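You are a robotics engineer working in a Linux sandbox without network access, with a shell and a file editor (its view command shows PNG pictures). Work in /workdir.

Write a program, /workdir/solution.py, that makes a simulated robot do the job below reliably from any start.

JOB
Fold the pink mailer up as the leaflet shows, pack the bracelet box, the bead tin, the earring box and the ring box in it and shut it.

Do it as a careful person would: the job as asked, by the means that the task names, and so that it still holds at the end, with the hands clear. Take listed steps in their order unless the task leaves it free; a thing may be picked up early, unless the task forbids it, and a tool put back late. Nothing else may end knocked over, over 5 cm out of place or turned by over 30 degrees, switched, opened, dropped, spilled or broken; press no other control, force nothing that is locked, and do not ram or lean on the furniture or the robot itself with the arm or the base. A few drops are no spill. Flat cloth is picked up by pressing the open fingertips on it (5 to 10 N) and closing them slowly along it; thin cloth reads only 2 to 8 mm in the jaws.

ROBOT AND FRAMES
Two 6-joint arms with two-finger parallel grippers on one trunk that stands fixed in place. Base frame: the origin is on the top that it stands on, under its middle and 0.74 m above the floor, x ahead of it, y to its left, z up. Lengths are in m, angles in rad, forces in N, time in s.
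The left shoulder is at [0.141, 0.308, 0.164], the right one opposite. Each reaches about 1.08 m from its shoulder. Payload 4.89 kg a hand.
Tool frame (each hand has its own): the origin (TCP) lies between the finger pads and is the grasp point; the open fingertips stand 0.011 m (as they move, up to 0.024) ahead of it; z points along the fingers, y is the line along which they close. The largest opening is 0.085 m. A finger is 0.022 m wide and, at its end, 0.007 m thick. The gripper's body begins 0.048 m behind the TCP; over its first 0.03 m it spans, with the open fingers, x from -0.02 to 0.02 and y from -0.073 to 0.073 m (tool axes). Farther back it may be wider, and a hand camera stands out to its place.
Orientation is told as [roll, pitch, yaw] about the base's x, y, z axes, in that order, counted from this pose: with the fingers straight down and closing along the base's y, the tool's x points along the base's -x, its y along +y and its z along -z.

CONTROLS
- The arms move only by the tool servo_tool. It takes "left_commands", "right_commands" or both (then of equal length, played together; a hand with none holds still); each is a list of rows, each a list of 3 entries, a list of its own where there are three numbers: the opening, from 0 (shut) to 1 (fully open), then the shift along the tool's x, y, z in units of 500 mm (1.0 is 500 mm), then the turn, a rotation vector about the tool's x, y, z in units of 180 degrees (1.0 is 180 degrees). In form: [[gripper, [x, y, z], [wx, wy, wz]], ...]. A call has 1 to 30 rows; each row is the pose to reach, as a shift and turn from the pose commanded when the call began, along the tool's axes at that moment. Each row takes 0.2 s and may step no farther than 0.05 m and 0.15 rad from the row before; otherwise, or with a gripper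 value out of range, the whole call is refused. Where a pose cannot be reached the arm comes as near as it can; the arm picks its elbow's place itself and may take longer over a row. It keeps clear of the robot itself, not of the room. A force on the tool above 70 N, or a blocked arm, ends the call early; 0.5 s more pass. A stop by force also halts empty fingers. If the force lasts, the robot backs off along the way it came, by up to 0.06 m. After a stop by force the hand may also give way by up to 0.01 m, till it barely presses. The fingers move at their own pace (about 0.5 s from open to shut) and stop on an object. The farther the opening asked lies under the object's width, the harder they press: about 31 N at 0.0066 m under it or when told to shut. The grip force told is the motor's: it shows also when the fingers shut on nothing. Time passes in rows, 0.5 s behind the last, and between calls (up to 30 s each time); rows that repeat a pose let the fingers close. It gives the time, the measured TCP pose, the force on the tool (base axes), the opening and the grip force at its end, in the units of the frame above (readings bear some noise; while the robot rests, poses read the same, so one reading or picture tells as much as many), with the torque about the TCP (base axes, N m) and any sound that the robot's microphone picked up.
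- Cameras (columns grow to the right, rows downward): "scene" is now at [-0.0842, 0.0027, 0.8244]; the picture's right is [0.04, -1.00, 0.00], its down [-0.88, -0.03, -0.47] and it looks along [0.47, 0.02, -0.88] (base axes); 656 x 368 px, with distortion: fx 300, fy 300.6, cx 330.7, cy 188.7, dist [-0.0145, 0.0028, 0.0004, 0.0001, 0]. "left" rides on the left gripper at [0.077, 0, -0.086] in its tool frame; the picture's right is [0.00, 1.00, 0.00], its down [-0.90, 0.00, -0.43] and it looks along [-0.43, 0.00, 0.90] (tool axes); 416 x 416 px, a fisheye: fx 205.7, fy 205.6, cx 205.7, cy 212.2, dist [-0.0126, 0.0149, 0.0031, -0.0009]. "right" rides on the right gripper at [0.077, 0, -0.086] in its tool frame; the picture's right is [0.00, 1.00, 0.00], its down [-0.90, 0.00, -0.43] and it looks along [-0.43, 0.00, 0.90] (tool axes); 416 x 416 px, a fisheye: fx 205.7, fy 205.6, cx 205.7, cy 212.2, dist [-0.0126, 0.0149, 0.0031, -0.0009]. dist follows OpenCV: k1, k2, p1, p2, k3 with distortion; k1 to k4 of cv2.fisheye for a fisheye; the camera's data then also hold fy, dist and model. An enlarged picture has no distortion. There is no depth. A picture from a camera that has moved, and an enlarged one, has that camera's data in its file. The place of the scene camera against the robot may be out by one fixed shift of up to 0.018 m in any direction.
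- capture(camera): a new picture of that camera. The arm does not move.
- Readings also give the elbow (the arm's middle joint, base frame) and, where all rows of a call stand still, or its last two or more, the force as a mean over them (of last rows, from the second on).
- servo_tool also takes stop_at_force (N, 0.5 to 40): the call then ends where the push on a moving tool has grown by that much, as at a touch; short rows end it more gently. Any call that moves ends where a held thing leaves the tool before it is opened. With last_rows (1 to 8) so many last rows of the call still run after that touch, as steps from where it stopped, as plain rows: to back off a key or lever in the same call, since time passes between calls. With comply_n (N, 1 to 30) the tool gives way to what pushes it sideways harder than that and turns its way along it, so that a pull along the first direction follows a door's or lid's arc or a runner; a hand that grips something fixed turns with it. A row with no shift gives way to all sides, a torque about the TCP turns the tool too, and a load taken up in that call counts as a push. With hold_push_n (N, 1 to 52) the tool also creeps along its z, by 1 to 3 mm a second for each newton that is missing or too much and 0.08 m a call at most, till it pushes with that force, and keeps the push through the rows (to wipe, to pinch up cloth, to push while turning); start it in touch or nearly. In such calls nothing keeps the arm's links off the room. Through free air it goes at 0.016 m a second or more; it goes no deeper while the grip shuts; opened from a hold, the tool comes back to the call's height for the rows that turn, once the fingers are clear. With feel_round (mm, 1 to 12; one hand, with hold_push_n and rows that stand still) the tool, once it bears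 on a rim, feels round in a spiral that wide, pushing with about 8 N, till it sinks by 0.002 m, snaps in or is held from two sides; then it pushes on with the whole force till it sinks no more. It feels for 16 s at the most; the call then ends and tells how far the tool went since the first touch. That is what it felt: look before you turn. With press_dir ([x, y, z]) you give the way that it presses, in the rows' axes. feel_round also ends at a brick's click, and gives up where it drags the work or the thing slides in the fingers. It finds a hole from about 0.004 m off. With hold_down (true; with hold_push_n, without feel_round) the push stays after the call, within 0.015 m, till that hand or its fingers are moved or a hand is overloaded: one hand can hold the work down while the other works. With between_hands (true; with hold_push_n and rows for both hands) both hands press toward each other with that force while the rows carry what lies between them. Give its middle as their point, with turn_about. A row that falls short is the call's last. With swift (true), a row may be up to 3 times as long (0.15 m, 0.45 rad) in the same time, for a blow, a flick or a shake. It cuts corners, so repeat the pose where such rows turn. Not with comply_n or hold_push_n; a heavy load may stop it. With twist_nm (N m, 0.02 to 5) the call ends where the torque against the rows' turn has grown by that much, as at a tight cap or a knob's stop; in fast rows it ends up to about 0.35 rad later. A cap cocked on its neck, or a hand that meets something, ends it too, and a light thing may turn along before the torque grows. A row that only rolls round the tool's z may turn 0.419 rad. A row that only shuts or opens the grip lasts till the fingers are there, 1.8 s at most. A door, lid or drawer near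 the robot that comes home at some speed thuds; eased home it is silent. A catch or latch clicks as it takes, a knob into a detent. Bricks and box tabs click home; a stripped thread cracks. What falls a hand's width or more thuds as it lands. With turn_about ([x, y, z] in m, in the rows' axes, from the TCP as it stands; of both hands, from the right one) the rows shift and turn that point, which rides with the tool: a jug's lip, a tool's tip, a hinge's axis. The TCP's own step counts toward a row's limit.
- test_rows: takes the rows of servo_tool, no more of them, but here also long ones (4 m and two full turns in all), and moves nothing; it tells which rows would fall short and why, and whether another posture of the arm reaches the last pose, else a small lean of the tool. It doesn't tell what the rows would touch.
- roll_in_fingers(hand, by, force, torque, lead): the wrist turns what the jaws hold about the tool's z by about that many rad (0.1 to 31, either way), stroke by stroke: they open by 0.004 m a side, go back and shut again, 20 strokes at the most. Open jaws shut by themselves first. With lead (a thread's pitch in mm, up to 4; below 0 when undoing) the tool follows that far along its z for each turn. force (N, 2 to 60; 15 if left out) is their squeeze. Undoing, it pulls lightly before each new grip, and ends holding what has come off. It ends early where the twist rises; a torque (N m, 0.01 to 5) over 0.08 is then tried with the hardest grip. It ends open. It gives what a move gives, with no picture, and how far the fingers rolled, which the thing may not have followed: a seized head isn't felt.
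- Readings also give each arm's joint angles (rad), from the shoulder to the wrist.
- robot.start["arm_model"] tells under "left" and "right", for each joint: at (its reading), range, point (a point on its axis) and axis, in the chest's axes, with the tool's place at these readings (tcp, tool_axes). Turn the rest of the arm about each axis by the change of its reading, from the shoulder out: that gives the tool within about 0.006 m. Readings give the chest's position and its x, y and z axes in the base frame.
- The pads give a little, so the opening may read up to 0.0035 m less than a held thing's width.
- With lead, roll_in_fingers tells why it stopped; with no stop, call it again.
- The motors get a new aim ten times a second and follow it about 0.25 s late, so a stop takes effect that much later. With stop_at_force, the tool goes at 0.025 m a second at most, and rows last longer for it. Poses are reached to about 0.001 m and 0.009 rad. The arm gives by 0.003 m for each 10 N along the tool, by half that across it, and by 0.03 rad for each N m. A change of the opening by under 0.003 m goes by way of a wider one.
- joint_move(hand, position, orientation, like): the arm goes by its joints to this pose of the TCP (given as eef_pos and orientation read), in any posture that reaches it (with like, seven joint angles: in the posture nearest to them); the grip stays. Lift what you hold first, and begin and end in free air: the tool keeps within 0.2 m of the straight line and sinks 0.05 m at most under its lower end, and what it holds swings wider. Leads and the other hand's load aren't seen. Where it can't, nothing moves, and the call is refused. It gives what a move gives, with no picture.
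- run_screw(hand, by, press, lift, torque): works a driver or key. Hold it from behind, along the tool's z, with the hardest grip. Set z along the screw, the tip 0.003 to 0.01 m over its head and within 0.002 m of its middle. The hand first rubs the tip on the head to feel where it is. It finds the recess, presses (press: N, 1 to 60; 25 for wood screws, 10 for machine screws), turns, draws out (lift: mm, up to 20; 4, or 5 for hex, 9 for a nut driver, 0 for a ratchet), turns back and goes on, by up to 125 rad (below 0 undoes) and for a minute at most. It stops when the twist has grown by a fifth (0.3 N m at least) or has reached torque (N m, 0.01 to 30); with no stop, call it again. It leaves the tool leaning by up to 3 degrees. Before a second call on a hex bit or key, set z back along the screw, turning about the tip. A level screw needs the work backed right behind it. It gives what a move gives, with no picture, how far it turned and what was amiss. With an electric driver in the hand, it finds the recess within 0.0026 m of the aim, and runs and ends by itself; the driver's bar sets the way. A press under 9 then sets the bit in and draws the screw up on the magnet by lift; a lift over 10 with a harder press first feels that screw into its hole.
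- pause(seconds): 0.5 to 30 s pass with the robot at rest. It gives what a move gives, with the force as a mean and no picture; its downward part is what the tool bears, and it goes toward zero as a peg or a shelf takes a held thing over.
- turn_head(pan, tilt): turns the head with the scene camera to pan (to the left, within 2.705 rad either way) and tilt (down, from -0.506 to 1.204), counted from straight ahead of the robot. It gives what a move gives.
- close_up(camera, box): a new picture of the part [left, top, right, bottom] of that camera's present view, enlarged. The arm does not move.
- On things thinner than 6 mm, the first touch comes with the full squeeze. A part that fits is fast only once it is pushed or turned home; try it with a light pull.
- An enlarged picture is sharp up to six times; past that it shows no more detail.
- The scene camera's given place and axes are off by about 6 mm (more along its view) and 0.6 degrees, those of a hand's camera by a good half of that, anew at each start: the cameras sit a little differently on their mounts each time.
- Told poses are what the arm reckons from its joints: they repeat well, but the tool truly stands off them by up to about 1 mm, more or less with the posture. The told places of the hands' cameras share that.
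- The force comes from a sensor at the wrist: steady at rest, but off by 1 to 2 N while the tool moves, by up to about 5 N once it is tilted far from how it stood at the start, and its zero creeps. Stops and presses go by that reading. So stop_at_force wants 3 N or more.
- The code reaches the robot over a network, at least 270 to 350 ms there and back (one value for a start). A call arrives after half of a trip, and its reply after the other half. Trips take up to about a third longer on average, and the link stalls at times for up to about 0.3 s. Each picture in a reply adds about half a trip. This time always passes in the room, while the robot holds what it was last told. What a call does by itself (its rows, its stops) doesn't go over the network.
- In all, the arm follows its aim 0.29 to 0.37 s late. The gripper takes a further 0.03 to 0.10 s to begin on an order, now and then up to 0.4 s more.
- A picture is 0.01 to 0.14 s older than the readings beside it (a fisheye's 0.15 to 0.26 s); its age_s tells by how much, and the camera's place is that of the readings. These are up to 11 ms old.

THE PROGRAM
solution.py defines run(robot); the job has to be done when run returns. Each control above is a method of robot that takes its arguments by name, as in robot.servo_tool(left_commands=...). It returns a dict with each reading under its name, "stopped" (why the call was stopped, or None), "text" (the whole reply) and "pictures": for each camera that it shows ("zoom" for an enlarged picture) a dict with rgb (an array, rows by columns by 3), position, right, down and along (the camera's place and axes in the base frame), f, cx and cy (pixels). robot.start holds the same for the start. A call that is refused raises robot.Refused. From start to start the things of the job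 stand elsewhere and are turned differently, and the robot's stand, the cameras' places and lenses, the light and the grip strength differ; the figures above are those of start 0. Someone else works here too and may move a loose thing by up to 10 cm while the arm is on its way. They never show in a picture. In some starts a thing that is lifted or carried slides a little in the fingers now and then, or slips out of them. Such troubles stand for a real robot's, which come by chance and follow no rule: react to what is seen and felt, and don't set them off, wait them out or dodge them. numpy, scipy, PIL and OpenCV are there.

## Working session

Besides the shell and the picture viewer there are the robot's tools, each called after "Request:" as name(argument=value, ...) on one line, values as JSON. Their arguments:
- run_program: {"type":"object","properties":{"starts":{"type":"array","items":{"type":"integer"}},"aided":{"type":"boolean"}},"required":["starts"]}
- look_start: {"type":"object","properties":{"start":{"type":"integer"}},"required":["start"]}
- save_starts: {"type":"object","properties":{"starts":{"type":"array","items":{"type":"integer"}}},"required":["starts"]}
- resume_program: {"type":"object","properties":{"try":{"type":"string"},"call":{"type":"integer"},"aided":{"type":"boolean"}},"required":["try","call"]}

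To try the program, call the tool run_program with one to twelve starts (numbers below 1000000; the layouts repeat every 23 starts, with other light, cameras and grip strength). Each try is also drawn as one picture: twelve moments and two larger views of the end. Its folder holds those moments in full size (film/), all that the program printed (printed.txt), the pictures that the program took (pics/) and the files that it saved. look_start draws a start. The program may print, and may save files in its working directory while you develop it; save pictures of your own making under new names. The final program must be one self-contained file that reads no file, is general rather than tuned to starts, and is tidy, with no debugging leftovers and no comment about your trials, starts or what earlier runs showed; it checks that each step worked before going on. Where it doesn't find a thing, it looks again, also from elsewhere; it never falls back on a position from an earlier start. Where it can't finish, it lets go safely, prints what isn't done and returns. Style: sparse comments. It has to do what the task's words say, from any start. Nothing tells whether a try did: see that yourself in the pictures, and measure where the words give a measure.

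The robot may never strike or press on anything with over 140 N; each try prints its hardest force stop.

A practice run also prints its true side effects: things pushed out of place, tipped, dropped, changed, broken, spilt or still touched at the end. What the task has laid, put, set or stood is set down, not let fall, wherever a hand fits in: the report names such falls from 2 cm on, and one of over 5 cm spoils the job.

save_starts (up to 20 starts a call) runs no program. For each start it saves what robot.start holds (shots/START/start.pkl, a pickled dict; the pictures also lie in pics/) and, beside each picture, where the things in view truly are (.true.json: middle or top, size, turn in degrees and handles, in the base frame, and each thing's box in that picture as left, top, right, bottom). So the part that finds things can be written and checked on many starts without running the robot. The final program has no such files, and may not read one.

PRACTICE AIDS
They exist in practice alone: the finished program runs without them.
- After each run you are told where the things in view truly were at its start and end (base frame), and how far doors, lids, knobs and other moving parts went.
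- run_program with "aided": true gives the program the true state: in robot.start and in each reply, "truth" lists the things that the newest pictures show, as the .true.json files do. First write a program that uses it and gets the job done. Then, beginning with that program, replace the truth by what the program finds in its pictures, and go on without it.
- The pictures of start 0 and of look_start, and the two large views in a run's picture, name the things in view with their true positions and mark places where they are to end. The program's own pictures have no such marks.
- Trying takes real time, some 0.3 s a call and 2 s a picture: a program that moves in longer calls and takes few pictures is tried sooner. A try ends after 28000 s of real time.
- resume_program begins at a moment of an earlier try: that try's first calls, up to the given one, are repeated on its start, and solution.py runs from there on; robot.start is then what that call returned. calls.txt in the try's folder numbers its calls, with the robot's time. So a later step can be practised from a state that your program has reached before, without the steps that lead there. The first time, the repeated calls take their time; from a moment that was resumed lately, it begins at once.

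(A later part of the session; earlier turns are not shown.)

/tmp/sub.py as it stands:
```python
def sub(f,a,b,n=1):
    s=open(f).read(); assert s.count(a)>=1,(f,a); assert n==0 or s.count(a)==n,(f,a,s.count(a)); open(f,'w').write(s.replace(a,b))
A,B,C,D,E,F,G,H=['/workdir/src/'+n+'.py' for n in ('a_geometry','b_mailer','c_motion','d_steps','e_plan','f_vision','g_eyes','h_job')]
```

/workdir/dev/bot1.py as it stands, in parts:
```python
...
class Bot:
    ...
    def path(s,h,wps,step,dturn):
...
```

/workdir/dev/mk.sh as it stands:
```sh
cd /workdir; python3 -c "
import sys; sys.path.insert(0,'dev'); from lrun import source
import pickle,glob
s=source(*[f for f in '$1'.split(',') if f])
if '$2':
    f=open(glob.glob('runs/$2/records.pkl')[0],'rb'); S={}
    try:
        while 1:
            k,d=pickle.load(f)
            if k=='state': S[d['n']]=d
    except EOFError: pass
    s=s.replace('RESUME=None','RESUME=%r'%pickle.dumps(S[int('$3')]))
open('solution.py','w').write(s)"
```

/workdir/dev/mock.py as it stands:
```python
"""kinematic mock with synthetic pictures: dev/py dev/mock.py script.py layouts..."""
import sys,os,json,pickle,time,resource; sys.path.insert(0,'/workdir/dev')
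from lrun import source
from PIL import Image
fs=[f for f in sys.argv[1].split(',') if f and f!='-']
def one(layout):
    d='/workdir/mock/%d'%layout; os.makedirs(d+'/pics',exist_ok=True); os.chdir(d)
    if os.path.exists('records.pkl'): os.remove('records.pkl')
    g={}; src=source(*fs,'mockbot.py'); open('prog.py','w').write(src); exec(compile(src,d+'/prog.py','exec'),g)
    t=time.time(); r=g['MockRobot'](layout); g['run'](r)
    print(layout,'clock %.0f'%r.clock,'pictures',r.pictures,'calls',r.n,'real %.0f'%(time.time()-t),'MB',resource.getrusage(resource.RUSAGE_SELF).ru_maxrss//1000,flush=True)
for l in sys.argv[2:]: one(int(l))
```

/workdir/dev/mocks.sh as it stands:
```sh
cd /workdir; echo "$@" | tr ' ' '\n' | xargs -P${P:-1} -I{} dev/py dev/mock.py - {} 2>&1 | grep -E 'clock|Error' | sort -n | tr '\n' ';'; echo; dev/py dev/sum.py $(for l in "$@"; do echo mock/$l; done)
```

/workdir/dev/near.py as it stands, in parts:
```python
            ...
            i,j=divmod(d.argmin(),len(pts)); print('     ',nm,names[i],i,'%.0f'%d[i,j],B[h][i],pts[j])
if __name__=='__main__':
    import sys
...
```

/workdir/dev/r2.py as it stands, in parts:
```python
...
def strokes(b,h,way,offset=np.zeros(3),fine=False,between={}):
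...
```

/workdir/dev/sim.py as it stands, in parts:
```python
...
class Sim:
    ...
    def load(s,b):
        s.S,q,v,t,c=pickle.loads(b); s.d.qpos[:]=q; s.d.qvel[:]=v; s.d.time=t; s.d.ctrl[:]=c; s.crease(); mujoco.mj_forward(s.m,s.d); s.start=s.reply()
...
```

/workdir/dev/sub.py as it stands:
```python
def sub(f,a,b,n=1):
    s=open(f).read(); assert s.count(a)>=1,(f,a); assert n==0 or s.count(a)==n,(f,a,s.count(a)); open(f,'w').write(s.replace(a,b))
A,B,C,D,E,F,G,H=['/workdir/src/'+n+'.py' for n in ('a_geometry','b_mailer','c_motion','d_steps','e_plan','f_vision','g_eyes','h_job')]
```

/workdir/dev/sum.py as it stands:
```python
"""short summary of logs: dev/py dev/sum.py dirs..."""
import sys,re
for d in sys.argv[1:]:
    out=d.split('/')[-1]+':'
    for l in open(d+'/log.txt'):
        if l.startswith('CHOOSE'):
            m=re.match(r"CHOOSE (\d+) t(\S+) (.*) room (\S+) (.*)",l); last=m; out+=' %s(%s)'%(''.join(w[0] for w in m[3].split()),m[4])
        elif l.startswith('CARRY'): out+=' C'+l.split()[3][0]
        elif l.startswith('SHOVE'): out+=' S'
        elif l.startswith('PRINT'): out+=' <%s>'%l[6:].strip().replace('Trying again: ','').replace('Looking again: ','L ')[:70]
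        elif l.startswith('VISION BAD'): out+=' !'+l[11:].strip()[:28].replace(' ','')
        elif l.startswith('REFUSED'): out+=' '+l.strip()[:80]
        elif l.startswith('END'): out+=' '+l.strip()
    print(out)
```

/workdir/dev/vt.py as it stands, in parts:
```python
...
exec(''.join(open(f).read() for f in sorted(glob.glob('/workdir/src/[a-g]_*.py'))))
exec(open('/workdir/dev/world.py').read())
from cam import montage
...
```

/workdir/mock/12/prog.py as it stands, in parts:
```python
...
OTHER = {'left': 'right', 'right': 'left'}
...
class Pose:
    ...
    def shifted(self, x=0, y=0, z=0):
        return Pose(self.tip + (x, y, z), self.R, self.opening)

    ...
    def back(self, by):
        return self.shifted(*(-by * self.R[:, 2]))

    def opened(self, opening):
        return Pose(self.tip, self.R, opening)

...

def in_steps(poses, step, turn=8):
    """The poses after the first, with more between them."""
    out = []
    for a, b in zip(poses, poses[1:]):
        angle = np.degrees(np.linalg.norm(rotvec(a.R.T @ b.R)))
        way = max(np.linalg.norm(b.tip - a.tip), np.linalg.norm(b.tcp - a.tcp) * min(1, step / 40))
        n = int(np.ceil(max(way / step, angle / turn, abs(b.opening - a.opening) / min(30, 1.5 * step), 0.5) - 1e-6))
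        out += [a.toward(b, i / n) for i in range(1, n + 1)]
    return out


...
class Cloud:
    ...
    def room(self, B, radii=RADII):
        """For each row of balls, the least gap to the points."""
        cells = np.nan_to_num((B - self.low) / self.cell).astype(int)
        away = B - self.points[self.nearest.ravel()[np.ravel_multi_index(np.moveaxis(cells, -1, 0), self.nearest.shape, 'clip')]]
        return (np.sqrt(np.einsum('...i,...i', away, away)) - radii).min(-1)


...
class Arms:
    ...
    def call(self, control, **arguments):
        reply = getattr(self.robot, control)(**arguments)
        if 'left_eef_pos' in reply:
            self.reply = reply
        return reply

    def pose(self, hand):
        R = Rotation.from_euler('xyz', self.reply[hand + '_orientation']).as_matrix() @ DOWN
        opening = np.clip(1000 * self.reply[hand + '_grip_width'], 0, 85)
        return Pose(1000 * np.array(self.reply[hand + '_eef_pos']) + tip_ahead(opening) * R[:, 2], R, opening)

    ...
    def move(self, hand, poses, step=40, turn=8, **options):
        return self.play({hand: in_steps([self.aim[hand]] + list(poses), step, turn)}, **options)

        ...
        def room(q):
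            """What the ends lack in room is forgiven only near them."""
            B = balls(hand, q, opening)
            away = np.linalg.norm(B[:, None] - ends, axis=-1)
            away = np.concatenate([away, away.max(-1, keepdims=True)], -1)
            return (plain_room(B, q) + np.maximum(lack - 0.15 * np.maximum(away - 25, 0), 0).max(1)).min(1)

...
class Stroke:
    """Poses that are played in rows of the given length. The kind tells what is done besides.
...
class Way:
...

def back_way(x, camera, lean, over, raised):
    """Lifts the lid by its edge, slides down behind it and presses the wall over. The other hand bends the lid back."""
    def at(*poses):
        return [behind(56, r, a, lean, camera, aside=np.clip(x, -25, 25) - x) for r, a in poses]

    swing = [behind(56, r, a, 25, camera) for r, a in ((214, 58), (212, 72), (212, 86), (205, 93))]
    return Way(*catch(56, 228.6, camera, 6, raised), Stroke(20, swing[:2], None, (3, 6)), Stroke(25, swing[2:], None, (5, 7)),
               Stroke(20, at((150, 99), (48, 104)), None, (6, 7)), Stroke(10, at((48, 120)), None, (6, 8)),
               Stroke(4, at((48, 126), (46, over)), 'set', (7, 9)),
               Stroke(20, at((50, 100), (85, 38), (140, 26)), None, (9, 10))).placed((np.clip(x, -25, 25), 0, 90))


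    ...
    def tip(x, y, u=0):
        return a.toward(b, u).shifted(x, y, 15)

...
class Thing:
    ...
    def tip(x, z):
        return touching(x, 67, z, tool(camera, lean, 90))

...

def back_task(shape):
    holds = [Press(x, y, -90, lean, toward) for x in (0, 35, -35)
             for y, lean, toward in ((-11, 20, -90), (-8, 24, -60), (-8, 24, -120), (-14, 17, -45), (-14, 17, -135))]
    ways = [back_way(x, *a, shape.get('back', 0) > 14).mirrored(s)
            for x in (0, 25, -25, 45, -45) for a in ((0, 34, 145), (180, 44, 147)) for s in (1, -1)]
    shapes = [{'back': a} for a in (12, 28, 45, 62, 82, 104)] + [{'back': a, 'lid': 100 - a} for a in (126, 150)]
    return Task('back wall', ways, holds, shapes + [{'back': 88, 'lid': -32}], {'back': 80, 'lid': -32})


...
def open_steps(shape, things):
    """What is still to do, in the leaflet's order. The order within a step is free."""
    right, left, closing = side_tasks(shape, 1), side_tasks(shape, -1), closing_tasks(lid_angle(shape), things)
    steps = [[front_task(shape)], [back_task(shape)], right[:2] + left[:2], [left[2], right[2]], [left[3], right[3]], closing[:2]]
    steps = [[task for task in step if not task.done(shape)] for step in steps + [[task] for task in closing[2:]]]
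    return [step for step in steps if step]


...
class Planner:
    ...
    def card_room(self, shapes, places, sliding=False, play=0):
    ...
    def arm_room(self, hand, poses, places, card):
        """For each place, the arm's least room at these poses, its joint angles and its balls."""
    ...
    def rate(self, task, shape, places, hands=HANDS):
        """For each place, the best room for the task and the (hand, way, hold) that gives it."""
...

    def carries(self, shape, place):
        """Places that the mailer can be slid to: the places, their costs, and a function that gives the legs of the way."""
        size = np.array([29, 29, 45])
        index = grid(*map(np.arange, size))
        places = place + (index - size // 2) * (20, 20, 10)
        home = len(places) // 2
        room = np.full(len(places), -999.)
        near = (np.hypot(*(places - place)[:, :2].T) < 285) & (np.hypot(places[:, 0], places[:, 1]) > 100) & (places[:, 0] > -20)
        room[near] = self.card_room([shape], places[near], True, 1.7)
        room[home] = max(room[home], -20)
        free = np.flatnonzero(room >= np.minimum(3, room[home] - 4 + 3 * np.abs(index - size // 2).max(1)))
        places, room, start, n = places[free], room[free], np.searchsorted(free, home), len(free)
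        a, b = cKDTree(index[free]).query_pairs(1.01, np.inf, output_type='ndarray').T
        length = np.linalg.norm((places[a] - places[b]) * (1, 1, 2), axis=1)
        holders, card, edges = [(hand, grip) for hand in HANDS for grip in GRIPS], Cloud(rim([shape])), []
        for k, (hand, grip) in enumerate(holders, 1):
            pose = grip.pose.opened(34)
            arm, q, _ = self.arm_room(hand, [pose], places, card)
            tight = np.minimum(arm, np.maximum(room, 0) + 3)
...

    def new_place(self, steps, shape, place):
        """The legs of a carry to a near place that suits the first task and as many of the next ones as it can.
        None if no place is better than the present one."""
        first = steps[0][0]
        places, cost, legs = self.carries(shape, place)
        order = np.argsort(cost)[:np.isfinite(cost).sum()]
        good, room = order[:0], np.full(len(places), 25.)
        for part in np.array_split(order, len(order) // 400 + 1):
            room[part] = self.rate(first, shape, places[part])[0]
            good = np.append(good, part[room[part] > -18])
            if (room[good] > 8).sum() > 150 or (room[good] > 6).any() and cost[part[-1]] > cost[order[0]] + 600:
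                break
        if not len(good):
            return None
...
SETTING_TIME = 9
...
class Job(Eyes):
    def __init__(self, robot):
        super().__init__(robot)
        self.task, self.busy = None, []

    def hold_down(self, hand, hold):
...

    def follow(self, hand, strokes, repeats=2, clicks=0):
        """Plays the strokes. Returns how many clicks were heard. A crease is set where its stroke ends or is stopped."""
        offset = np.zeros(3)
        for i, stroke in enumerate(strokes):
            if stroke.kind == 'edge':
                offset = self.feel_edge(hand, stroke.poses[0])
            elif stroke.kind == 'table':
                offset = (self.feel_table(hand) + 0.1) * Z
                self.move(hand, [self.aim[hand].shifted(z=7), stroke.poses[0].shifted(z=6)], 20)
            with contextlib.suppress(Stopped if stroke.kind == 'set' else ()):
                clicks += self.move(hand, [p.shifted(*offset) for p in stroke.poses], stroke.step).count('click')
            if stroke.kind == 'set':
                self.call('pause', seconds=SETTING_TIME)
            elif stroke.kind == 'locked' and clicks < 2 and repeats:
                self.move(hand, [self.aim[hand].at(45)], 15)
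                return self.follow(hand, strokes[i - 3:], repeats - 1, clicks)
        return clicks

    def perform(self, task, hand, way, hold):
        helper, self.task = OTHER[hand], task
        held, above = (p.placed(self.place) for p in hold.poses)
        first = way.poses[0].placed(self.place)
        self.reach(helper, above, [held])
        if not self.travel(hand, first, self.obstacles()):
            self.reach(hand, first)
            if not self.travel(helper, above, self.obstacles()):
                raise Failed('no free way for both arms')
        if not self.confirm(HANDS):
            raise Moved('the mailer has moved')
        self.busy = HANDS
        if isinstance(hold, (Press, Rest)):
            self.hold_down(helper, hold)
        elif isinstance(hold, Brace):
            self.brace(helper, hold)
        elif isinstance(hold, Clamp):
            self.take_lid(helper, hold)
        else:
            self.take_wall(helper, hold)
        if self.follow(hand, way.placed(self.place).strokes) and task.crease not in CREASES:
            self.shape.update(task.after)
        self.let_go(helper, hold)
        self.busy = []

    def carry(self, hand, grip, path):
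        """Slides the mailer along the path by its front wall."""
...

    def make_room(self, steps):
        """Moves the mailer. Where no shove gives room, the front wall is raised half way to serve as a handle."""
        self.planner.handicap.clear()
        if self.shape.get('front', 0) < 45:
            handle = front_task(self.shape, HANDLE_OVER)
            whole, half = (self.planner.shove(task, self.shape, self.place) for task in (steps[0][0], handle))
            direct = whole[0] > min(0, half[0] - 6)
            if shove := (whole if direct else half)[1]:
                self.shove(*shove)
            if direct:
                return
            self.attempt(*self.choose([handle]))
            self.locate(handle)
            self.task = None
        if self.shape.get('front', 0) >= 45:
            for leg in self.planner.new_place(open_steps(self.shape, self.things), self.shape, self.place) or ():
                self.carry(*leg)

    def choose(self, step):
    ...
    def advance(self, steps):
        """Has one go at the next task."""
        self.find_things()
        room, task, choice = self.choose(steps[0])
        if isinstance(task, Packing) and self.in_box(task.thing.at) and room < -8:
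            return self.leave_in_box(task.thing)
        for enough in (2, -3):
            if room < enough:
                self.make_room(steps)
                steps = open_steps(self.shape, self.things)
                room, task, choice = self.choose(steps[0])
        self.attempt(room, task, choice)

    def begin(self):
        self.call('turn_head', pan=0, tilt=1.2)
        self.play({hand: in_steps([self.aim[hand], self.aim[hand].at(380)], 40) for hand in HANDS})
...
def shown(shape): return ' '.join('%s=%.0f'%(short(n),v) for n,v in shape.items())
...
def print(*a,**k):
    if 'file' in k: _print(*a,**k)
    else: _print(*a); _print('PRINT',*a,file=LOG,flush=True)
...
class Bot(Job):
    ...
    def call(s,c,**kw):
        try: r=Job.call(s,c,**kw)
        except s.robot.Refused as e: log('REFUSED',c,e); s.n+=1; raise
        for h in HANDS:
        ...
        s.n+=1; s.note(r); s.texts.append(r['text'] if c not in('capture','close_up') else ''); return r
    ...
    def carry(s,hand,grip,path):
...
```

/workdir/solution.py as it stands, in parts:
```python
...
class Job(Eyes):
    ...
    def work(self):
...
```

```bash
cd /workdir; cat dev/x.py | cut -c1-220; cat dev/early.py | cut -c1-200; cat dev/why.py | cut -c1-200 | head -40
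```

```text
# ---- practice harness
import time, pickle, sys, traceback, os, copy
LOG=open('log.txt','w')
def log(*a): print(*a,file=LOG,flush=True)
np.set_printoptions(precision=1,suppress=True,linewidth=200)
RESUME=None
GUARD=False
NAMES={'front wall':'front','back wall':'back','lid':'lid','tuck flap':'tuck'}
for _n,_s in (('right',1),('left',-1)):
    for _a,_b in (('front ear','front ear'),('back ear','back ear'),('lid wing','wing'),('outer wall','outer'),('wall top','top'),('inner wall','inner')): NAMES[_n+' '+_a]=(_b,_s)
def short(n): return n[0] if isinstance(n,str) else 'rl'[n[1]<0]+''.join(w[0] for w in n[0].split())
def shown(shape): return ' '.join('%s=%.0f'%(short(n),v) for n,v in shape.items())
def record(kind,**data):
    with open('records.pkl','ab') as f: pickle.dump((kind,data),f)
_print=print
def print(*a,**k):
    if 'file' in k: _print(*a,**k)
    else: _print(*a); _print('PRINT',*a,file=LOG,flush=True)
FITS=[]
_Fit=Fit
class Fit(_Fit):
    def __init__(s,views,name,*a):
        _Fit.__init__(s,views,name,*a)
        if name=='mailer': FITS[:]=FITS[-3:]+[s]
class Bot(Job):
    hook=None
    def __init__(s,robot):
        s.n=0; s.T={}; s.angles={}; s.said={}; s.seen={}; s.t0=time.time(); s.c0=time.process_time(); s.texts=[]; s.moved=HANDS; s.last={}; s.age={}; s.touched=0
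        Job.__init__(s,robot); s.note(robot.start)
        if RESUME:
            st=pickle.loads(RESUME)
            for k in KEPT: setattr(s,k,st[k])
            s.aim={h:Pose(*v) for h,v in st['aim'].items()}
            for t,(at,packed) in zip(s.things,st['things']): t.at,t.packed=at,packed
            s.planner=Planner(st['clutter'].astype(float),[(s.tray,TRAY_HALF),(s.leaflet,LEAFLET_HALF)],s.table,s.things); s.note(robot.start)
    @property
    def mounts(s): return {n:c.mount for n,c in s.cameras.items()}
    @mounts.setter
    def mounts(s,m):
        for n,c in s.cameras.items(): c.mount=m[n]
    @property
    def gains(s): return {n:c.gain for n,c in s.cameras.items()}
    @gains.setter
    def gains(s,m):
        for n,c in s.cameras.items(): c.gain=m[n]
    def keep(s):
        st={k:copy.deepcopy(getattr(s,k)) for k in KEPT}
        record('state',**st,aim={h:(p.tip,p.R,p.opening) for h,p in s.aim.items()},things=[(t.at,t.packed) for t in s.things],clutter=s.planner.clutter.astype(np.float16))
    def call(s,c,**kw):
        try: r=Job.call(s,c,**kw)
        except s.robot.Refused as e: log('REFUSED',c,e); s.n+=1; raise
        for h in HANDS:
            if h+'_joint angles' in r and np.abs(np.degrees(np.delete(r[h+'_joint angles'],2))-joints(h,[s.measured_aim(h)])[0]).max()>10: log('POSTURE',h,np.degrees(r[h+'_joint angles']))
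        s.n+=1; s.note(r); s.texts.append(r['text'] if c not in('capture','close_up') else ''); return r
    def note(s,r):
        s.seen={t['name']:t for t in r.get('truth',[])}; s.T.update(s.seen)
        for n,t in s.seen.items():
            if 'now' in t and n[12:] in NAMES: s.angles[NAMES[n[12:]]]=t['now']; s.age[NAMES[n[12:]]]=s.n
            if 'centre' in t and not n.startswith('pink mailer '):
                c=np.array(t['centre'])*1e3
                if n in s.last and np.linalg.norm(c-s.last[n])>8 and n!='pink mailer': log('    TRUTH moved',n,s.last[n],'->',c,t.get('yaw'),t.get('tilt'))
                if n not in s.last or np.linalg.norm(c-s.last[n])>8: s.last[n]=c
    def true(s,name='pink mailer'): m=s.T[name]; return np.array([m['centre'][0]*1000,m['centre'][1]*1000,m['yaw']])
    def off(s):
        if 'pink mailer' not in s.T or s.place is None: return np.zeros(4)
        return np.append(to_local(np.array(s.T['pink mailer']['centre'])*1000,s.place),wrap(s.true()[2]-s.place[2]))
    def stamp(s): return '%d t%.0f/%.0f/%.0f'%(s.n,s.reply['clock'],time.time()-s.t0,time.process_time()-s.c0)
    def play(s,paths,**kw):
        f=sys._getframe(1)
        while f.f_code.co_name in('move','play'): f=f.f_back
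        s.moved=list(paths)
        try: return Job.play(s,paths,**kw)
        finally:
            s.show(f.f_code.co_name)
            if f.f_code.co_name!='travel': s.touched=s.n
    @property
    def fresh(s): return {n:v for n,v in s.angles.items() if s.age.get(n,-1)>=s.touched}
    def show(s,tag=''):
        place=s.place if s.place is not None else np.zeros(3); off=''
        if 'pink mailer' in s.T: off='[%.0f %.0f %.0f %.0f]%s'%(*s.off(),s.T['pink mailer'].get('tilt') or '')
        ch={n:v for n,v in s.angles.items() if abs(v-s.said.get(n,0))>1.5}; s.said.update(ch)
        odd=[l for l in dict.fromkeys('\n'.join(s.texts).split('\n')) if l and not l.startswith(('clock','left_','right_','chest','head','left joints','right joints','stops so'))]; s.texts=[]
        log(' ',s.stamp(),tag,off,shown(ch),
            '|',*['%s%s F%s w%.0f'%(h[0],np.round(s.pose(h).seen_from(place).tip,1),np.round(s.force(h)@rz(place[2]),1),s.pose(h).opening) for h in s.moved])
        for l in odd: log('    >',l[:190])
        if s.hook: s.hook(tag)
    def view(s,camera,around=None):
        v=Job.view(s,camera,around); v.n=s.n
        record('view',n=s.n,camera=camera,zoom=around is not None,picture={k:x for k,x in v.picture.items() if k!='rgb'},mounts=s.mounts,gains=s.gains,
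               aim={h:(p.tip,p.R,p.opening) for h,p in s.aim.items()},truth=copy.deepcopy(s.T),seen=list(s.seen),angles=dict(s.angles),clock=s.reply['clock'],
               screens=s.screens(),clutter=None if s.planner is None else s.planner.points.astype(np.float16),by=sys._getframe(1).f_code.co_name,place=s.place,shape=dict(s.shape))
        return v
    def map_table(s):
        try: Job.map_table(s)
        except Failed as e:
            log('VISION BAD map',e)
            if not GUARD or not s.T: raise
        bad=False
        for name,key,sym in (('order tray','tray',180),('mailer leaflet','leaflet',360)):
            got=getattr(s,key)
            if name not in s.T: log('  map',key,got); continue
            d=np.full(3,999.) if got is None else got-s.true(name); d[2]=wrap(d[2],sym); log('  map',key,got,'error',d)
            if np.abs(d*(1,1,3)).max()>25:
                log('VISION BAD',key)
                if GUARD: setattr(s,key,s.true(name)); bad=True
        if bad: s.planner=Planner(np.vstack([to_base(TRAY_POINTS,s.tray),to_base(BOARD,s.leaflet),find_heaps(s.scene,s.table)]),[],s.table,s.things)
    def judged(s,tag,prior,task=None):
        f=FITS and max(FITS[-(3 if task and task.after and tag=='locate' else 1):],key=lambda f:f.merit)
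        wrong={n:s.shape.get(n,0)-v for n,v in s.fresh.items() if abs(s.shape.get(n,0)-v)>5}
        log(tag.upper(),s.stamp(),'place',s.place,'error',s.off()[[0,1,3]],'views',[(v.camera.name[0],v.n) for v in s.views],
            *(('met',f.met.round(),'missed',f.missed.round(),'doubt',f.doubt[:3]) if f else ()),'| wrong',shown(wrong),'| true',shown({n:v for n,v in s.fresh.items() if abs(v)>3}))
        record('fit',tag=tag,n=s.n,views=[v.n for v in s.views],prior=prior,task=task and (task.name,task.after),place=s.place,shape=dict(s.shape),truth=copy.deepcopy(s.T),angles=dict(s.angles),fresh=s.fresh)
    def calibrate(s):
        prior=(s.place,dict(s.shape))
        try: Job.calibrate(s)
        finally: s.judged('calibrate',prior); log('  mounts',s.mounts)
    def confirm(s,hands):
        prior=(s.place,dict(s.shape)); ok=Job.confirm(s,hands); s.judged('confirm',prior)
        if not ok: log('  confirm: NO')
        if GUARD and s.T:
            if not ok and np.abs(s.off()[[0,1,3]]).max()<6: log('VISION BAD confirm'); ok=True
            if ok: s.guard()
        return ok
    def guard(s,task=None):
        if np.abs(s.off()[[0,1,3]]*(1,1,1.5)).max()>3.5: log('VISION BAD place'); s.place=s.true()
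        for n,v in s.fresh.items():
            if abs(s.shape.get(n,0)-v)>15 and not locked(s.shape,side_of(n)): log('VISION BAD angle',n); s.shape[n]=v
    def locate(s,task=None):
        prior=(s.place,dict(s.shape))
        try: Job.locate(s,task)
        except Failed as e:
            log('VISION BAD locate',e)
            if not (GUARD and s.T): raise
        finally: s.judged('locate',prior,task)
        if GUARD and s.T: s.guard(task)
        s.keep()
    def spot(s,thing,view,near):
        ok=Job.spot(s,thing,view,near)
        if thing.name in s.T:
            d=np.full(4,999.) if not ok else thing.at-true_thing(s.T,thing); d[2]=0 if thing.round else wrap(d[2],thing.symmetry); log('  spot',view.camera.name,view.n,thing.name,thing.at,'error',d)
            if np.abs(d).max()>6:
                log('VISION BAD thing')
                if GUARD: thing.at=true_thing(s.T,thing); s.planner.update(); ok=True
        else: log('  spot',view.camera.name,view.n,thing.name,thing.at)
        return ok
    def choose(s,step):
        room,t,c=r=Job.choose(s,step)
        log('CHOOSE',s.stamp(),t.name,'room %.0f'%room,c and ((c[0],c[2]) if isinstance(t,Packing) else (c[0],t.ways.index(c[1]),t.holds.index(c[2]),type(c[2]).__name__)))
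        return r
    def carry(s,hand,grip,path):
        log('CARRY',s.stamp(),hand,GRIPS.index(grip),len(path),path[0],'->',path[-1],'gaps post/pedestal',s.fine(path),s.pushes(path)); return Job.carry(s,hand,grip,path)
    def pushes(s,path):
        P=np.vstack([np.linspace(a,b,8) for a,b in zip(path,path[1:])]); c=np.vstack([dense(o,5) for o in outlines({**s.shape,'front':90 if s.shape else 0}).values()]); c=spread(c[c[:,2]<10],P); out=''
        for n,half in (('order tray',TRAY_HALF),('mailer leaflet',LEAFLET_HALF)):
            if n in s.T:
                d=(half-np.abs(to_local(c,s.true(n))[...,:2])).min(-1).max(1)
                if d.max()>1: out+=' PUSHES %s %.0f->%.0f'%(n,d[0],d.max())
        return out
    def fine(s,path):
        P=np.vstack([np.linspace(a,b,8) for a,b in zip(path,path[1:])]); c=surface({**s.shape,'front':90}); c=np.vstack([dense(o,5) for o in outlines({**s.shape,'front':90}).values()]); c=spread(c[(c[:,2]>6)&(c[:,2]<62)]
        return np.array([np.hypot(c[...,0],c[...,1]).min()-56,np.hypot(np.maximum(np.abs(c[...,0]-60)-35,0),np.abs(c[...,1])-408).min()-80])
    def shove(s,hand,way,goal):
        log('SHOVE',s.stamp(),hand,s.place,'->',goal,s.pushes([s.place,goal])); return Job.shove(s,hand,way,goal)
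    def begin(s):
        if RESUME: s.scene=s.view('scene'); s.views=[]; s.locate()
        else: Job.begin(s); s.keep()
    def do(s,h,poses,step=40,**kw): return s.move(h,[p.placed(s.place) for p in poses],step,**kw)
    def here(s,h): return s.aim[h].seen_from(s.place)
KEPT=('n','T','angles','shape','place','mounts','gains','table','tray','leaflet')
def script(b):
    b.work(); print('The mailer is folded, packed and shut.')
def run(robot,hook=None):
    b=Bot(robot); b.hook=hook
    try: script(b)
    except (Failed,robot.Refused) as e: print('FAILED',e)
    except Exception: print(traceback.format_exc())
    log('END',b.stamp())
    with contextlib.suppress(Failed,robot.Refused):
        if b.planner: b.back_off(); b.park_both()
def script(b):
    b.persist(b.begin)
    while (steps:=open_steps(b.shape,b.things)) and steps[0][0].name.endswith(('front wall','back wall','back ear')) and not b.shape.get(('back ear',1),0)>40 and not b.shape.get(('back ear',-1),0)>40:
        b.task=None; b.advance(steps); b.locate(b.task)
from plan import *
names=['sh']*3+['up']*len(UPPER_ARM)+['el']*3+['fo']*len(FOREARM)+['w1']*5+['w2']*3+['ba']*6+['mount']*5+['kn']*2+['fi']*6
def why(P,h,poses,place,card):
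    ps=[p.placed(place) for p in poses]; q=joints(h,ps); B=balls(h,q,np.array([p.opening for p in ps])); outer,radii=B[:,OUTBOARD-5:],RADII[OUTBOARD-5:]
    c=card.room(to_local(np.nan_to_num(B[:,:LINKS]),place)[...,None,:],RADII[:LINKS,None])-6
    T=dict(joint=10*np.minimum(q-JOINT_MIN,JOINT_MAX-q).min(1),self=gaps(outer,radii,B[:,:INBOARD],RADII[:INBOARD])-32,ped=gaps(outer,radii,PEDESTAL[h],PEDESTAL_RADII)-28,post=gaps(B,RADII,POST_BALLS,
    return ' '.join('%s=%.0f@%d%s'%(k,v.min(),v.argmin(),names[c[v.argmin()].argmin()] if k=='card' else 'q%d'%(np.minimum(q-JOINT_MIN,JOINT_MAX-q)[v.argmin()].argmin()+1) if k=='joint' else '') for k
def explain(P,task,shape,place,hands=HANDS,top=3):
    shapes=[shape]+[{**shape,**s} for s in task.shapes]; card=functools.cache(lambda *d:Cloud(rim(shapes[slice(*d)]))); pl=np.array(place,float)
    print(task.name,pl.round(),'card',P.card_room(shapes,pl[None]).round(),'rate',P.rate(task,shape,pl[None])[0].round())
    for h in hands:
        r=[min(P.arm_room(h,s.poses,pl[None],card(*s.during))[0][0] for s in w.strokes) for w in task.ways]
        for i in np.argsort(r)[::-1][:top]: print('  ',h,'way',i,'%.0f'%r[i],'|'.join(why(P,h,s.poses,pl,card(*s.during)) for s in task.ways[i].strokes))
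        print('     holds by other',['%.0f %s'%(P.arm_room(OTHER[h],x.poses,pl[None],card(0,None))[0][0],why(P,OTHER[h],x.poses,pl,card(0,None))) for x in task.holds])
```

```bash
cd /workdir; cp -r src bak/src_049pre; cat > /tmp/e1.py <<'E'
from sub import *
sub(D, "def back_way(x, camera, lean, over, raised):", "def back_way(x, camera, lean, radius, over, raised):")
sub(D, "Stroke(4, at((48, 126), (46, over)), 'set', (7, 9)),", "Stroke(4, at((48, 126), (radius + 1, 136), (radius, over)), 'set', (7, 9)),")
sub(D, "((0, 34, 145), (180, 44, 147))", "((0, 34, 46, 145), (180, 44, 39, 147))")
E
cp dev/sub.py /tmp/sub.py; python3 /tmp/e1.py
cat > /tmp/t1.py <<'E'
import sys,pickle,glob,time; sys.path.insert(0,'/workdir/dev')
def prog(d):
    g={}; exec(''.join(open(f).read() for f in sorted(glob.glob('/workdir/%s/*.py'%d))),g); return g
def states(r):
    f=open('/workdir/runs/%s/records.pkl'%r,'rb'); S=[]
    try:
        while 1:
            k,d=pickle.load(f)
            if k=='state': S.append(d)
    except EOFError: pass
    return S
def planner(g,st):
    th=g['goods']()
    for t,(at,p) in zip(th,st['things']): t.at,t.packed=at,p
    return g['Planner'](st['clutter'].astype(float),[(st['tray'],g['TRAY_HALF']),(st['leaflet'],g['LEAFLET_HALF'])],st['table'],th),th
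if __name__=='__main__':
  import numpy as np
  G=[prog('bak/src_048'),prog('src')]
  for w in (0,6):
    g=G[1]; way=g['back_task']({}).ways[w]; i=[k for k,s in enumerate(way.strokes) if s.kind=='set'][0]
    rows=g['in_steps']([way.strokes[i-1].poses[-1]]+way.strokes[i].poses,4,8)
    print(w,len(rows),[np.round(r.tip[1:],1).tolist() for r in rows])
  for r in ('045_start145','045_start158','047_start174','047_start172'):
    S=states(r); i=[k for k,s in enumerate(S) if s['shape'].get('back',0)>40][0]
    for g in G:
        P,th=planner(g,S[i-1]); t=g['back_task'](S[i-1]['shape']); room,c=P.rate(t,S[i-1]['shape'],S[i]['place'][None]); c=c[0]
        print(r,S[i]['place'].round(),room.round(1),c and (c[0],t.ways.index(c[1]),t.holds.index(c[2])))
        hs=t.holds; t.holds=[h for k,h in enumerate(hs) if k%5<3]; room,c=P.rate(t,S[i-1]['shape'],S[i]['place'][None]); c=c[0]
        print('    steeper holds only',room.round(1),c and (c[0],t.ways.index(c[1]),hs.index(c[2])))
E
dev/py /tmp/t1.py
```

```text
0 8 [[39.0, 34.0], [36.9, 32.7], [35.0, 30.6], [33.2, 28.6], [31.3, 26.5], [27.4, 26.2], [23.5, 25.8], [19.6, 25.5]]
6 8 [[37.8, 32.6], [35.7, 31.2], [32.9, 30.1], [30.1, 28.9], [27.2, 27.8], [23.3, 28.2], [19.3, 28.5], [15.4, 28.9]]
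045_start145 [ 28. 187. 260.] [-0.1] ('right', 6, 11)
    steeper holds only [-0.1] ('right', 6, 11)
045_start145 [ 28. 187. 260.] [-0.1] ('right', 6, 11)
    steeper holds only [-0.1] ('right', 6, 11)
045_start158 [ 42. 175. 261.] [-1.] ('right', 6, 11)
    steeper holds only [-1.] ('right', 6, 11)
045_start158 [ 42. 175. 261.] [-1.] ('right', 6, 11)
    steeper holds only [-1.] ('right', 6, 11)
047_start174 [ 43. 187. 263.] [4.5] ('right', 6, 11)
    steeper holds only [4.5] ('right', 6, 11)
047_start174 [ 43. 187. 263.] [4.5] ('right', 6, 11)
    steeper holds only [4.5] ('right', 6, 11)
047_start172 [ 91. 171. 245.] [9.7] ('right', 14, 6)
    steeper holds only [9.7] ('right', 14, 6)
047_start172 [ 91. 171. 245.] [9.4] ('right', 6, 3)
    steeper holds only [10.7] ('right', 6, 6)
```

```bash
cd /workdir; cat > /tmp/t2.py <<'E'
import sys; sys.path.insert(0,'/tmp')
from t1 import *
import numpy as np
g=prog('src')
S=states('045_start145'); i=[k for k,s in enumerate(S) if s['shape'].get('back',0)>40][0]; st=S[i]
P,th=planner(g,st); print(st['place'],{k:round(v) for k,v in st['shape'].items()})
for b,l,pl in ((70,-23,st['place']),(65,-22,np.array([27,188,260.])),(65,-22,np.array([25,190,260.]))):
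    sh={**st['shape'],'back':b,'lid':l}; t=time.time()
    places,cost,legs=P.carries(sh,pl); card=g['Cloud'](g['rim']([sh]))
    print(b,l,'home room',P.card_room([sh],pl[None],True,1.7).round(1),'free',len(places),'reached',np.isfinite(cost).sum(),'%.0fs'%(time.time()-t))
    print('  arms',[(h[0],k,round(min(P.arm_room(h,[gr.pose.opened(34)],pl[None],card)[0][0],P.arm_room(h,[gr.pose.opened(34).back(70)],pl[None],card)[0][0]))) for h in g['HANDS'] for k,gr in enumerate(g['GRIPS'])])
    nb=pl+g['grid'](*3*[(-1,0,1)])*(20,20,10); print('  near',np.sort(P.card_room([sh],nb,True,1.7).round())[::-1][:8])
E
dev/py /tmp/t2.py
```

```text
[ 27.50294104 187.18278823 260.44633082] {'front': 87, ('front ear', 1): -10, 'back': 71, 'lid': -25, ('back ear', 1): -3}
70 -23 home room [13.4] free 671 reached 399 1s
  arms [('l', 0, 6), ('l', 1, 16), ('l', 2, -156), ('l', 3, -237), ('l', 4, -999), ('l', 5, 6), ('l', 6, 43), ('l', 7, -213), ('l', 8, -237), ('l', 9, -999), ('r', 0, -45), ('r', 1, -250), ('r', 2, 37), ('r', 3, -250), ('r', 4, -102), ('r', 5, -45), ('r', 6, -250), ('r', 7, -9), ('r', 8, -250), ('r', 9, -253)]
  near [36. 35. 25. 21. 17. 16. 15. 13.]
65 -22 home room [9.7] free 554 reached 331 1s
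  arms [('l', 0, 5), ('l', 1, 18), ('l', 2, -157), ('l', 3, -231), ('l', 4, -999), ('l', 5, 5), ('l', 6, 44), ('l', 7, -217), ('l', 8, -231), ('l', 9, -999), ('r', 0, -39), ('r', 1, -268), ('r', 2, 36), ('r', 3, -254), ('r', 4, -109), ('r', 5, -39), ('r', 6, -268), ('r', 7, -15), ('r', 8, -254), ('r', 9, -260)]
  near [36. 34. 25. 24. 18. 16. 14. 10.]
65 -22 home room [6.6] free 544 reached 243 1s
  arms [('l', 0, 5), ('l', 1, 21), ('l', 2, -159), ('l', 3, -220), ('l', 4, -999), ('l', 5, 5), ('l', 6, 46), ('l', 7, -224), ('l', 8, -220), ('l', 9, -999), ('r', 0, -28), ('r', 1, -264), ('r', 2, 35), ('r', 3, -249), ('r', 4, -110), ('r', 5, -28), ('r', 6, -264), ('r', 7, -18), ('r', 8, -249), ('r', 9, -256)]
  near [32. 32. 32. 23. 13. 13. 12. 10.]
```

```bash
cd /workdir; cat > /tmp/e2.py <<'E'
from sub import *
sub(D, "at((48, 126), (radius + 1, 136), (radius, over))", "at((48, 126), (radius, over))")
sub(H, """        self.task, self.busy = None, []
""", """        self.task, self.hold, self.busy = None, None, []
""")
sub(H, '''    def follow(self, hand, strokes, repeats=2, clicks=0):
        """Plays the strokes. Returns how many clicks were heard. A crease is set where its stroke ends or is stopped."""
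''', '''    def set_crease(self, hand, poses, step):
        """Presses a fold over and holds it there. A stop also ends the other hand's push, which is renewed for a second go."""
        try:
            self.move(hand, poses, step)
        except Stopped:
            if isinstance(self.hold, Press):
                self.hold_down(OTHER[hand], self.hold)
                with contextlib.suppress(Stopped):
                    self.move(hand, poses[-1:], step)
        self.call('pause', seconds=SETTING_TIME)

    def follow(self, hand, strokes, repeats=2, clicks=0):
        """Plays the strokes. Returns how many clicks were heard."""
''')
sub(H, '''            with contextlib.suppress(Stopped if stroke.kind == 'set' else ()):
                clicks += self.move(hand, [p.shifted(*offset) for p in stroke.poses], stroke.step).count('click')
            if stroke.kind == 'set':
                self.call('pause', seconds=SETTING_TIME)
            elif stroke.kind == 'locked' and clicks < 2 and repeats:
''', '''            poses = [p.shifted(*offset) for p in stroke.poses]
            if stroke.kind == 'set':
                self.set_crease(hand, poses, stroke.step)
            else:
                clicks += self.move(hand, poses, stroke.step).count('click')
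            if stroke.kind == 'locked' and clicks < 2 and repeats:
''')
sub(H, "helper, self.task = OTHER[hand], task", "helper, self.task, self.hold = OTHER[hand], task, hold")
E
python3 /tmp/e2.py
cat > /tmp/t2.py <<'E'
import sys; sys.path.insert(0,'/tmp')
from t1 import *
import numpy as np
g=prog('src')
S=states('045_start145'); i=[k for k,s in enumerate(S) if s['shape'].get('back',0)>40][0]; st=S[i]
P,th=planner(g,st)
for b,l,pl in ((70,-23,st['place']),(65,-22,np.array([27,188,260.])),(65,-22,np.array([25,190,260.])),(62,-22,np.array([27,188,260.]))):
    sh={**st['shape'],'back':b,'lid':l}; t=time.time()
    places,cost,legs=P.carries(sh,pl); ok=places[np.isfinite(cost)]
    print(b,l,len(ok),'span',ok.min(0).round(),ok.max(0).round())
    steps=g['open_steps'](sh,th)
    for task in steps[0]:
        r=P.rate(task,sh,ok)[0]; print('   ',task.name,r.max().round(),ok[r.argmax()].round(),(r>2).sum())
E
dev/py /tmp/t2.py; grep -h -m1 'File "' runs/*/printed.txt | sort | uniq -c | tail -3; python3 -c "
import json
for r in ('045_start145','045_start158','048_start189','048_start191','047_start174'): print(r,json.load(open('/workdir/runs/%s/pics/000_scene.json'%r)))"
```

```text
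70 -23 399 span [-12.  27. 140.] [268. 367. 390.]
    right back ear 24.0 [ 48. 147. 330.] 33
    right front ear 25.0 [128. 167. 330.] 63
    left back ear 6.0 [ 88. 127. 350.] 2
    left front ear 18.0 [ 48. 147. 340.] 7
65 -22 331 span [-13.  48. 150.] [247. 368. 390.]
    right back ear 23.0 [ 47. 148. 330.] 19
    right front ear 23.0 [127. 128. 360.] 44
    left back ear 9.0 [ 87. 128. 350.] 2
    left front ear 12.0 [ 67. 148. 340.] 7
65 -22 243 span [  5.  30. 150.] [245. 370. 280.]
    right back ear -20.0 [  5. 150. 270.] 0
    right front ear 20.0 [125. 210. 200.] 6
    left back ear -20.0 [  5. 150. 270.] 0
    left front ear 8.0 [125.  50. 200.] 2
62 -22 224 span [-13.  48. 160.] [227. 348. 300.]
    right back ear -12.0 [147. 188. 290.] 0
    right front ear 20.0 [127. 208. 200.] 5
    left back ear -20.0 [-13. 108. 270.] 0
    left front ear 0.0 [107.  48. 200.] 0
      2   File "<frozen runpy>", line 203, in _run_module_as_main
045_start145 {'position': [-0.1006, 0.0027, 0.8127], 'right': [0.0461, -0.9989, 0.0], 'down': [-0.9485, -0.0437, -0.3137], 'along': [0.3134, 0.0145, -0.9495], 'f': 276.3, 'cx': 330.7, 'cy': 188.7, 'fy': 276.9, 'dist': [-0.0145, 0.0028, 0.0004, 0.0001, 0], 'model': 'radial', 'age_s': 0.117}
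045_start158 {'position': [-0.0939, 0.0043, 0.8171], 'right': [0.0655, -0.9979, 0.0], 'down': [-0.9235, -0.0606, -0.3789], 'along': [0.378, 0.0248, -0.9255], 'f': 308.7, 'cx': 330.7, 'cy': 188.7, 'fy': 309.3, 'dist': [-0.0145, 0.0028, 0.0004, 0.0001, 0], 'model': 'radial', 'age_s': 0.048}
048_start189 {'position': [-0.0976, -0.0076, 0.8148], 'right': [-0.1209, -0.9927, 0.0], 'down': [-0.9315, 0.1135, -0.3456], 'along': [0.3431, -0.0418, -0.9384], 'f': 252.8, 'cx': 330.7, 'cy': 188.7, 'fy': 253.3, 'dist': [-0.0145, 0.0028, 0.0004, 0.0001, 0], 'model': 'radial', 'age_s': 0.029}
048_start191 {'position': [-0.1002, 0.0155, 0.8141], 'right': [0.253, -0.9675, 0.0], 'down': [-0.9112, -0.2383, -0.3362], 'along': [0.3252, 0.0851, -0.9418], 'f': 285.9, 'cx': 330.7, 'cy': 188.7, 'fy': 286.5, 'dist': [-0.0145, 0.0028, 0.0004, 0.0001, 0], 'model': 'radial', 'age_s': 0.099}
047_start174 {'position': [-0.1013, 0.0095, 0.8127], 'right': [0.1612, -0.9869, 0.0], 'down': [-0.9371, -0.1531, -0.3138], 'along': [0.3097, 0.0506, -0.9495], 'f': 257.9, 'cx': 330.7, 'cy': 188.7, 'fy': 258.4, 'dist': [-0.0145, 0.0028, 0.0004, 0.0001, 0], 'model': 'radial', 'age_s': 0.046}
```

```bash
cd /workdir; cat > /tmp/e3.py <<'E'
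from sub import *
sub(E, "def carries(self, shape, place):", "def carries(self, shape, place, least):")
sub(E, "room >= np.minimum(3, room[home]", "room >= np.minimum(least, room[home]")
sub(E, '''    def new_place(self, steps, shape, place):
        """The legs of a carry to a near place that suits the first task and as many of the next ones as it can.
        None if no place is better than the present one."""
        first = steps[0][0]
        places, cost, legs = self.carries(shape, place)
''', '''    def new_place(self, first, steps, shape, place, least):
        """The legs of a carry to a near place that suits the first task and as many of the next ones as it can.
        least: the room that the card is to keep on the way. None if no place is better than the present one."""
        places, cost, legs = self.carries(shape, place, least)
''')
sub(H, '''    def make_room(self, steps):
        """Moves the mailer. Where no shove gives room, the front wall is raised half way to serve as a handle."""
''', '''    def make_room(self, steps, urgent):
        """Moves the mailer. Where no shove gives room, the front wall is raised half way to serve as a handle.
        If it is urgent, a place for any task of the step will do, and at last a tighter way there."""
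''')
sub(H, '''            for leg in self.planner.new_place(open_steps(self.shape, self.things), self.shape, self.place) or ():
                self.carry(*leg)
''', '''            steps = open_steps(self.shape, self.things)
            wishes = list(itertools.product((3, -5), steps[0]))[:None if urgent else 1]
            ways = (self.planner.new_place(task, steps, self.shape, self.place, least) for least, task in wishes)
            for leg in next(filter(None, ways), ()):
                self.carry(*leg)
''')
sub(H, "self.make_room(steps)\n", "self.make_room(steps, room < -3)\n")
E
python3 /tmp/e3.py
cat > /tmp/t2.py <<'E'
import sys; sys.path.insert(0,'/tmp')
from t1 import *
import numpy as np
g=prog('src')
S=states('045_start145'); i=[k for k,s in enumerate(S) if s['shape'].get('back',0)>40][0]; st=S[i]
P,th=planner(g,st)
for b,l,pl in ((65,-22,np.array([25,190,260.])),(62,-22,np.array([27,188,260.])),(55,-25,np.array([27,188,260.]))):
  for least in (3,-5):
    sh={**st['shape'],'back':b,'lid':l}; t=time.time()
    steps=g['open_steps'](sh,th); out=[]
    for task in steps[0]:
        legs=P.new_place(task,steps,sh,pl,least)
        out.append(legs and (len(legs),legs[-1][2][-1].round().tolist(),P.rate(task,sh,legs[-1][2][-1:])[0].round()[0]))
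    print(b,least,out,'%.0fs'%(time.time()-t))
E
dev/py /tmp/t2.py
```

```text
65 3 [None, (1, [125.0, 210.0, 200.0], np.float64(20.0)), None, (1, [131.0, 62.0, 202.0], np.float64(9.0))] 6s
65 -5 [(1, [65.0, 150.0, 320.0], np.float64(18.0)), (1, [125.0, 210.0, 200.0], np.float64(20.0)), (1, [97.0, 136.0, 350.0], np.float64(8.0)), (1, [145.0, 170.0, 210.0], np.float64(22.0))] 7s
62 3 [(1, [135.0, 176.0, 292.0], np.float64(4.0)), (2, [127.0, 208.0, 200.0], np.float64(20.0)), None, (1, [119.0, 54.0, 200.0], np.float64(8.0))] 6s
62 -5 [(1, [67.0, 148.0, 320.0], np.float64(20.0)), (1, [127.0, 208.0, 200.0], np.float64(20.0)), (3, [81.0, 128.0, 348.0], np.float64(14.0)), (1, [147.0, 168.0, 210.0], np.float64(23.0))] 7s
55 3 [None, (4, [139.0, 216.0, 202.0], np.float64(14.0)), None, (1, [133.0, 168.0, 210.0], np.float64(17.0))] 5s
55 -5 [(1, [141.0, 176.0, 300.0], np.float64(10.0)), (1, [159.0, 188.0, 305.0], np.float64(7.0)), None, (1, [147.0, 168.0, 210.0], np.float64(23.0))] 6s
```

```bash
cd /workdir; cat > dev/early2.py <<'E'
def script(b):
    global back_way
    f=b.robot.start['pictures']['scene']['f']
    old=min(abs(f-k) for k in (276.3,308.7,252.8,285.9))>0.06 and int(f*10)%8<5
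    if old:
        bw=back_way
        back_way=lambda x,camera,lean,radius,over,raised: bw(x,camera,lean,46,over,raised)
    print('radius','old' if old else 'new')
    class Done(Exception): pass
    adv=b.advance
    def advance(steps):
        if b.shape.get(('back ear',1),0)>48: raise Done
        adv(steps)
    b.advance=advance
    with contextlib.suppress(Done): b.work()
    print('partial test ends',shown(b.shape))
E
bash dev/mk.sh early2.py; python3 -m py_compile solution.py && tail -3 solution.py; P=2 timeout 200 bash dev/mocks.sh 5 7 2>&1 | tail -12 | cut -c1-250
```

```text
    b.advance=advance
    with contextlib.suppress(Done): b.work()
    print('partial test ends',shown(b.shape))
5 clock 874 pictures 126 calls 450 real 139 MB 295;7 clock 941 pictures 132 calls 478 real 114 MB 247;
5: fw(-20) S fw(-3) S fw(2) bw(-18) Cr bw(14) rbe(-20) Cr rbe(23) rfe(16) lbe(-20) Cr lbe(13) lfe(-20) Cr lfe(9) low(8) row(12) liw(8) riw(-20) Cr riw(22) rw(12) lw(25) t(24) bb(18) bt(25) eb(21) rb(10) l(-20) Cr l(12) <The mailer is folded, packed a
7: fw(-20) S fw(14) bw(-20) Cr bw(-1) rbe(-20) Cl rbe(19) rfe(-20) Cl rfe(19) lfe(9) lbe(-20) Cl Cr lbe(7) row(15) low(-20) Cr low(15) riw(-13) Cr liw(17) riw(-20) Cr riw(10) lw(5) rw(-20) Cr rw(25) t(16) bb(16) bt(25) eb(24) rb(25) l(11) <The mailer
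```

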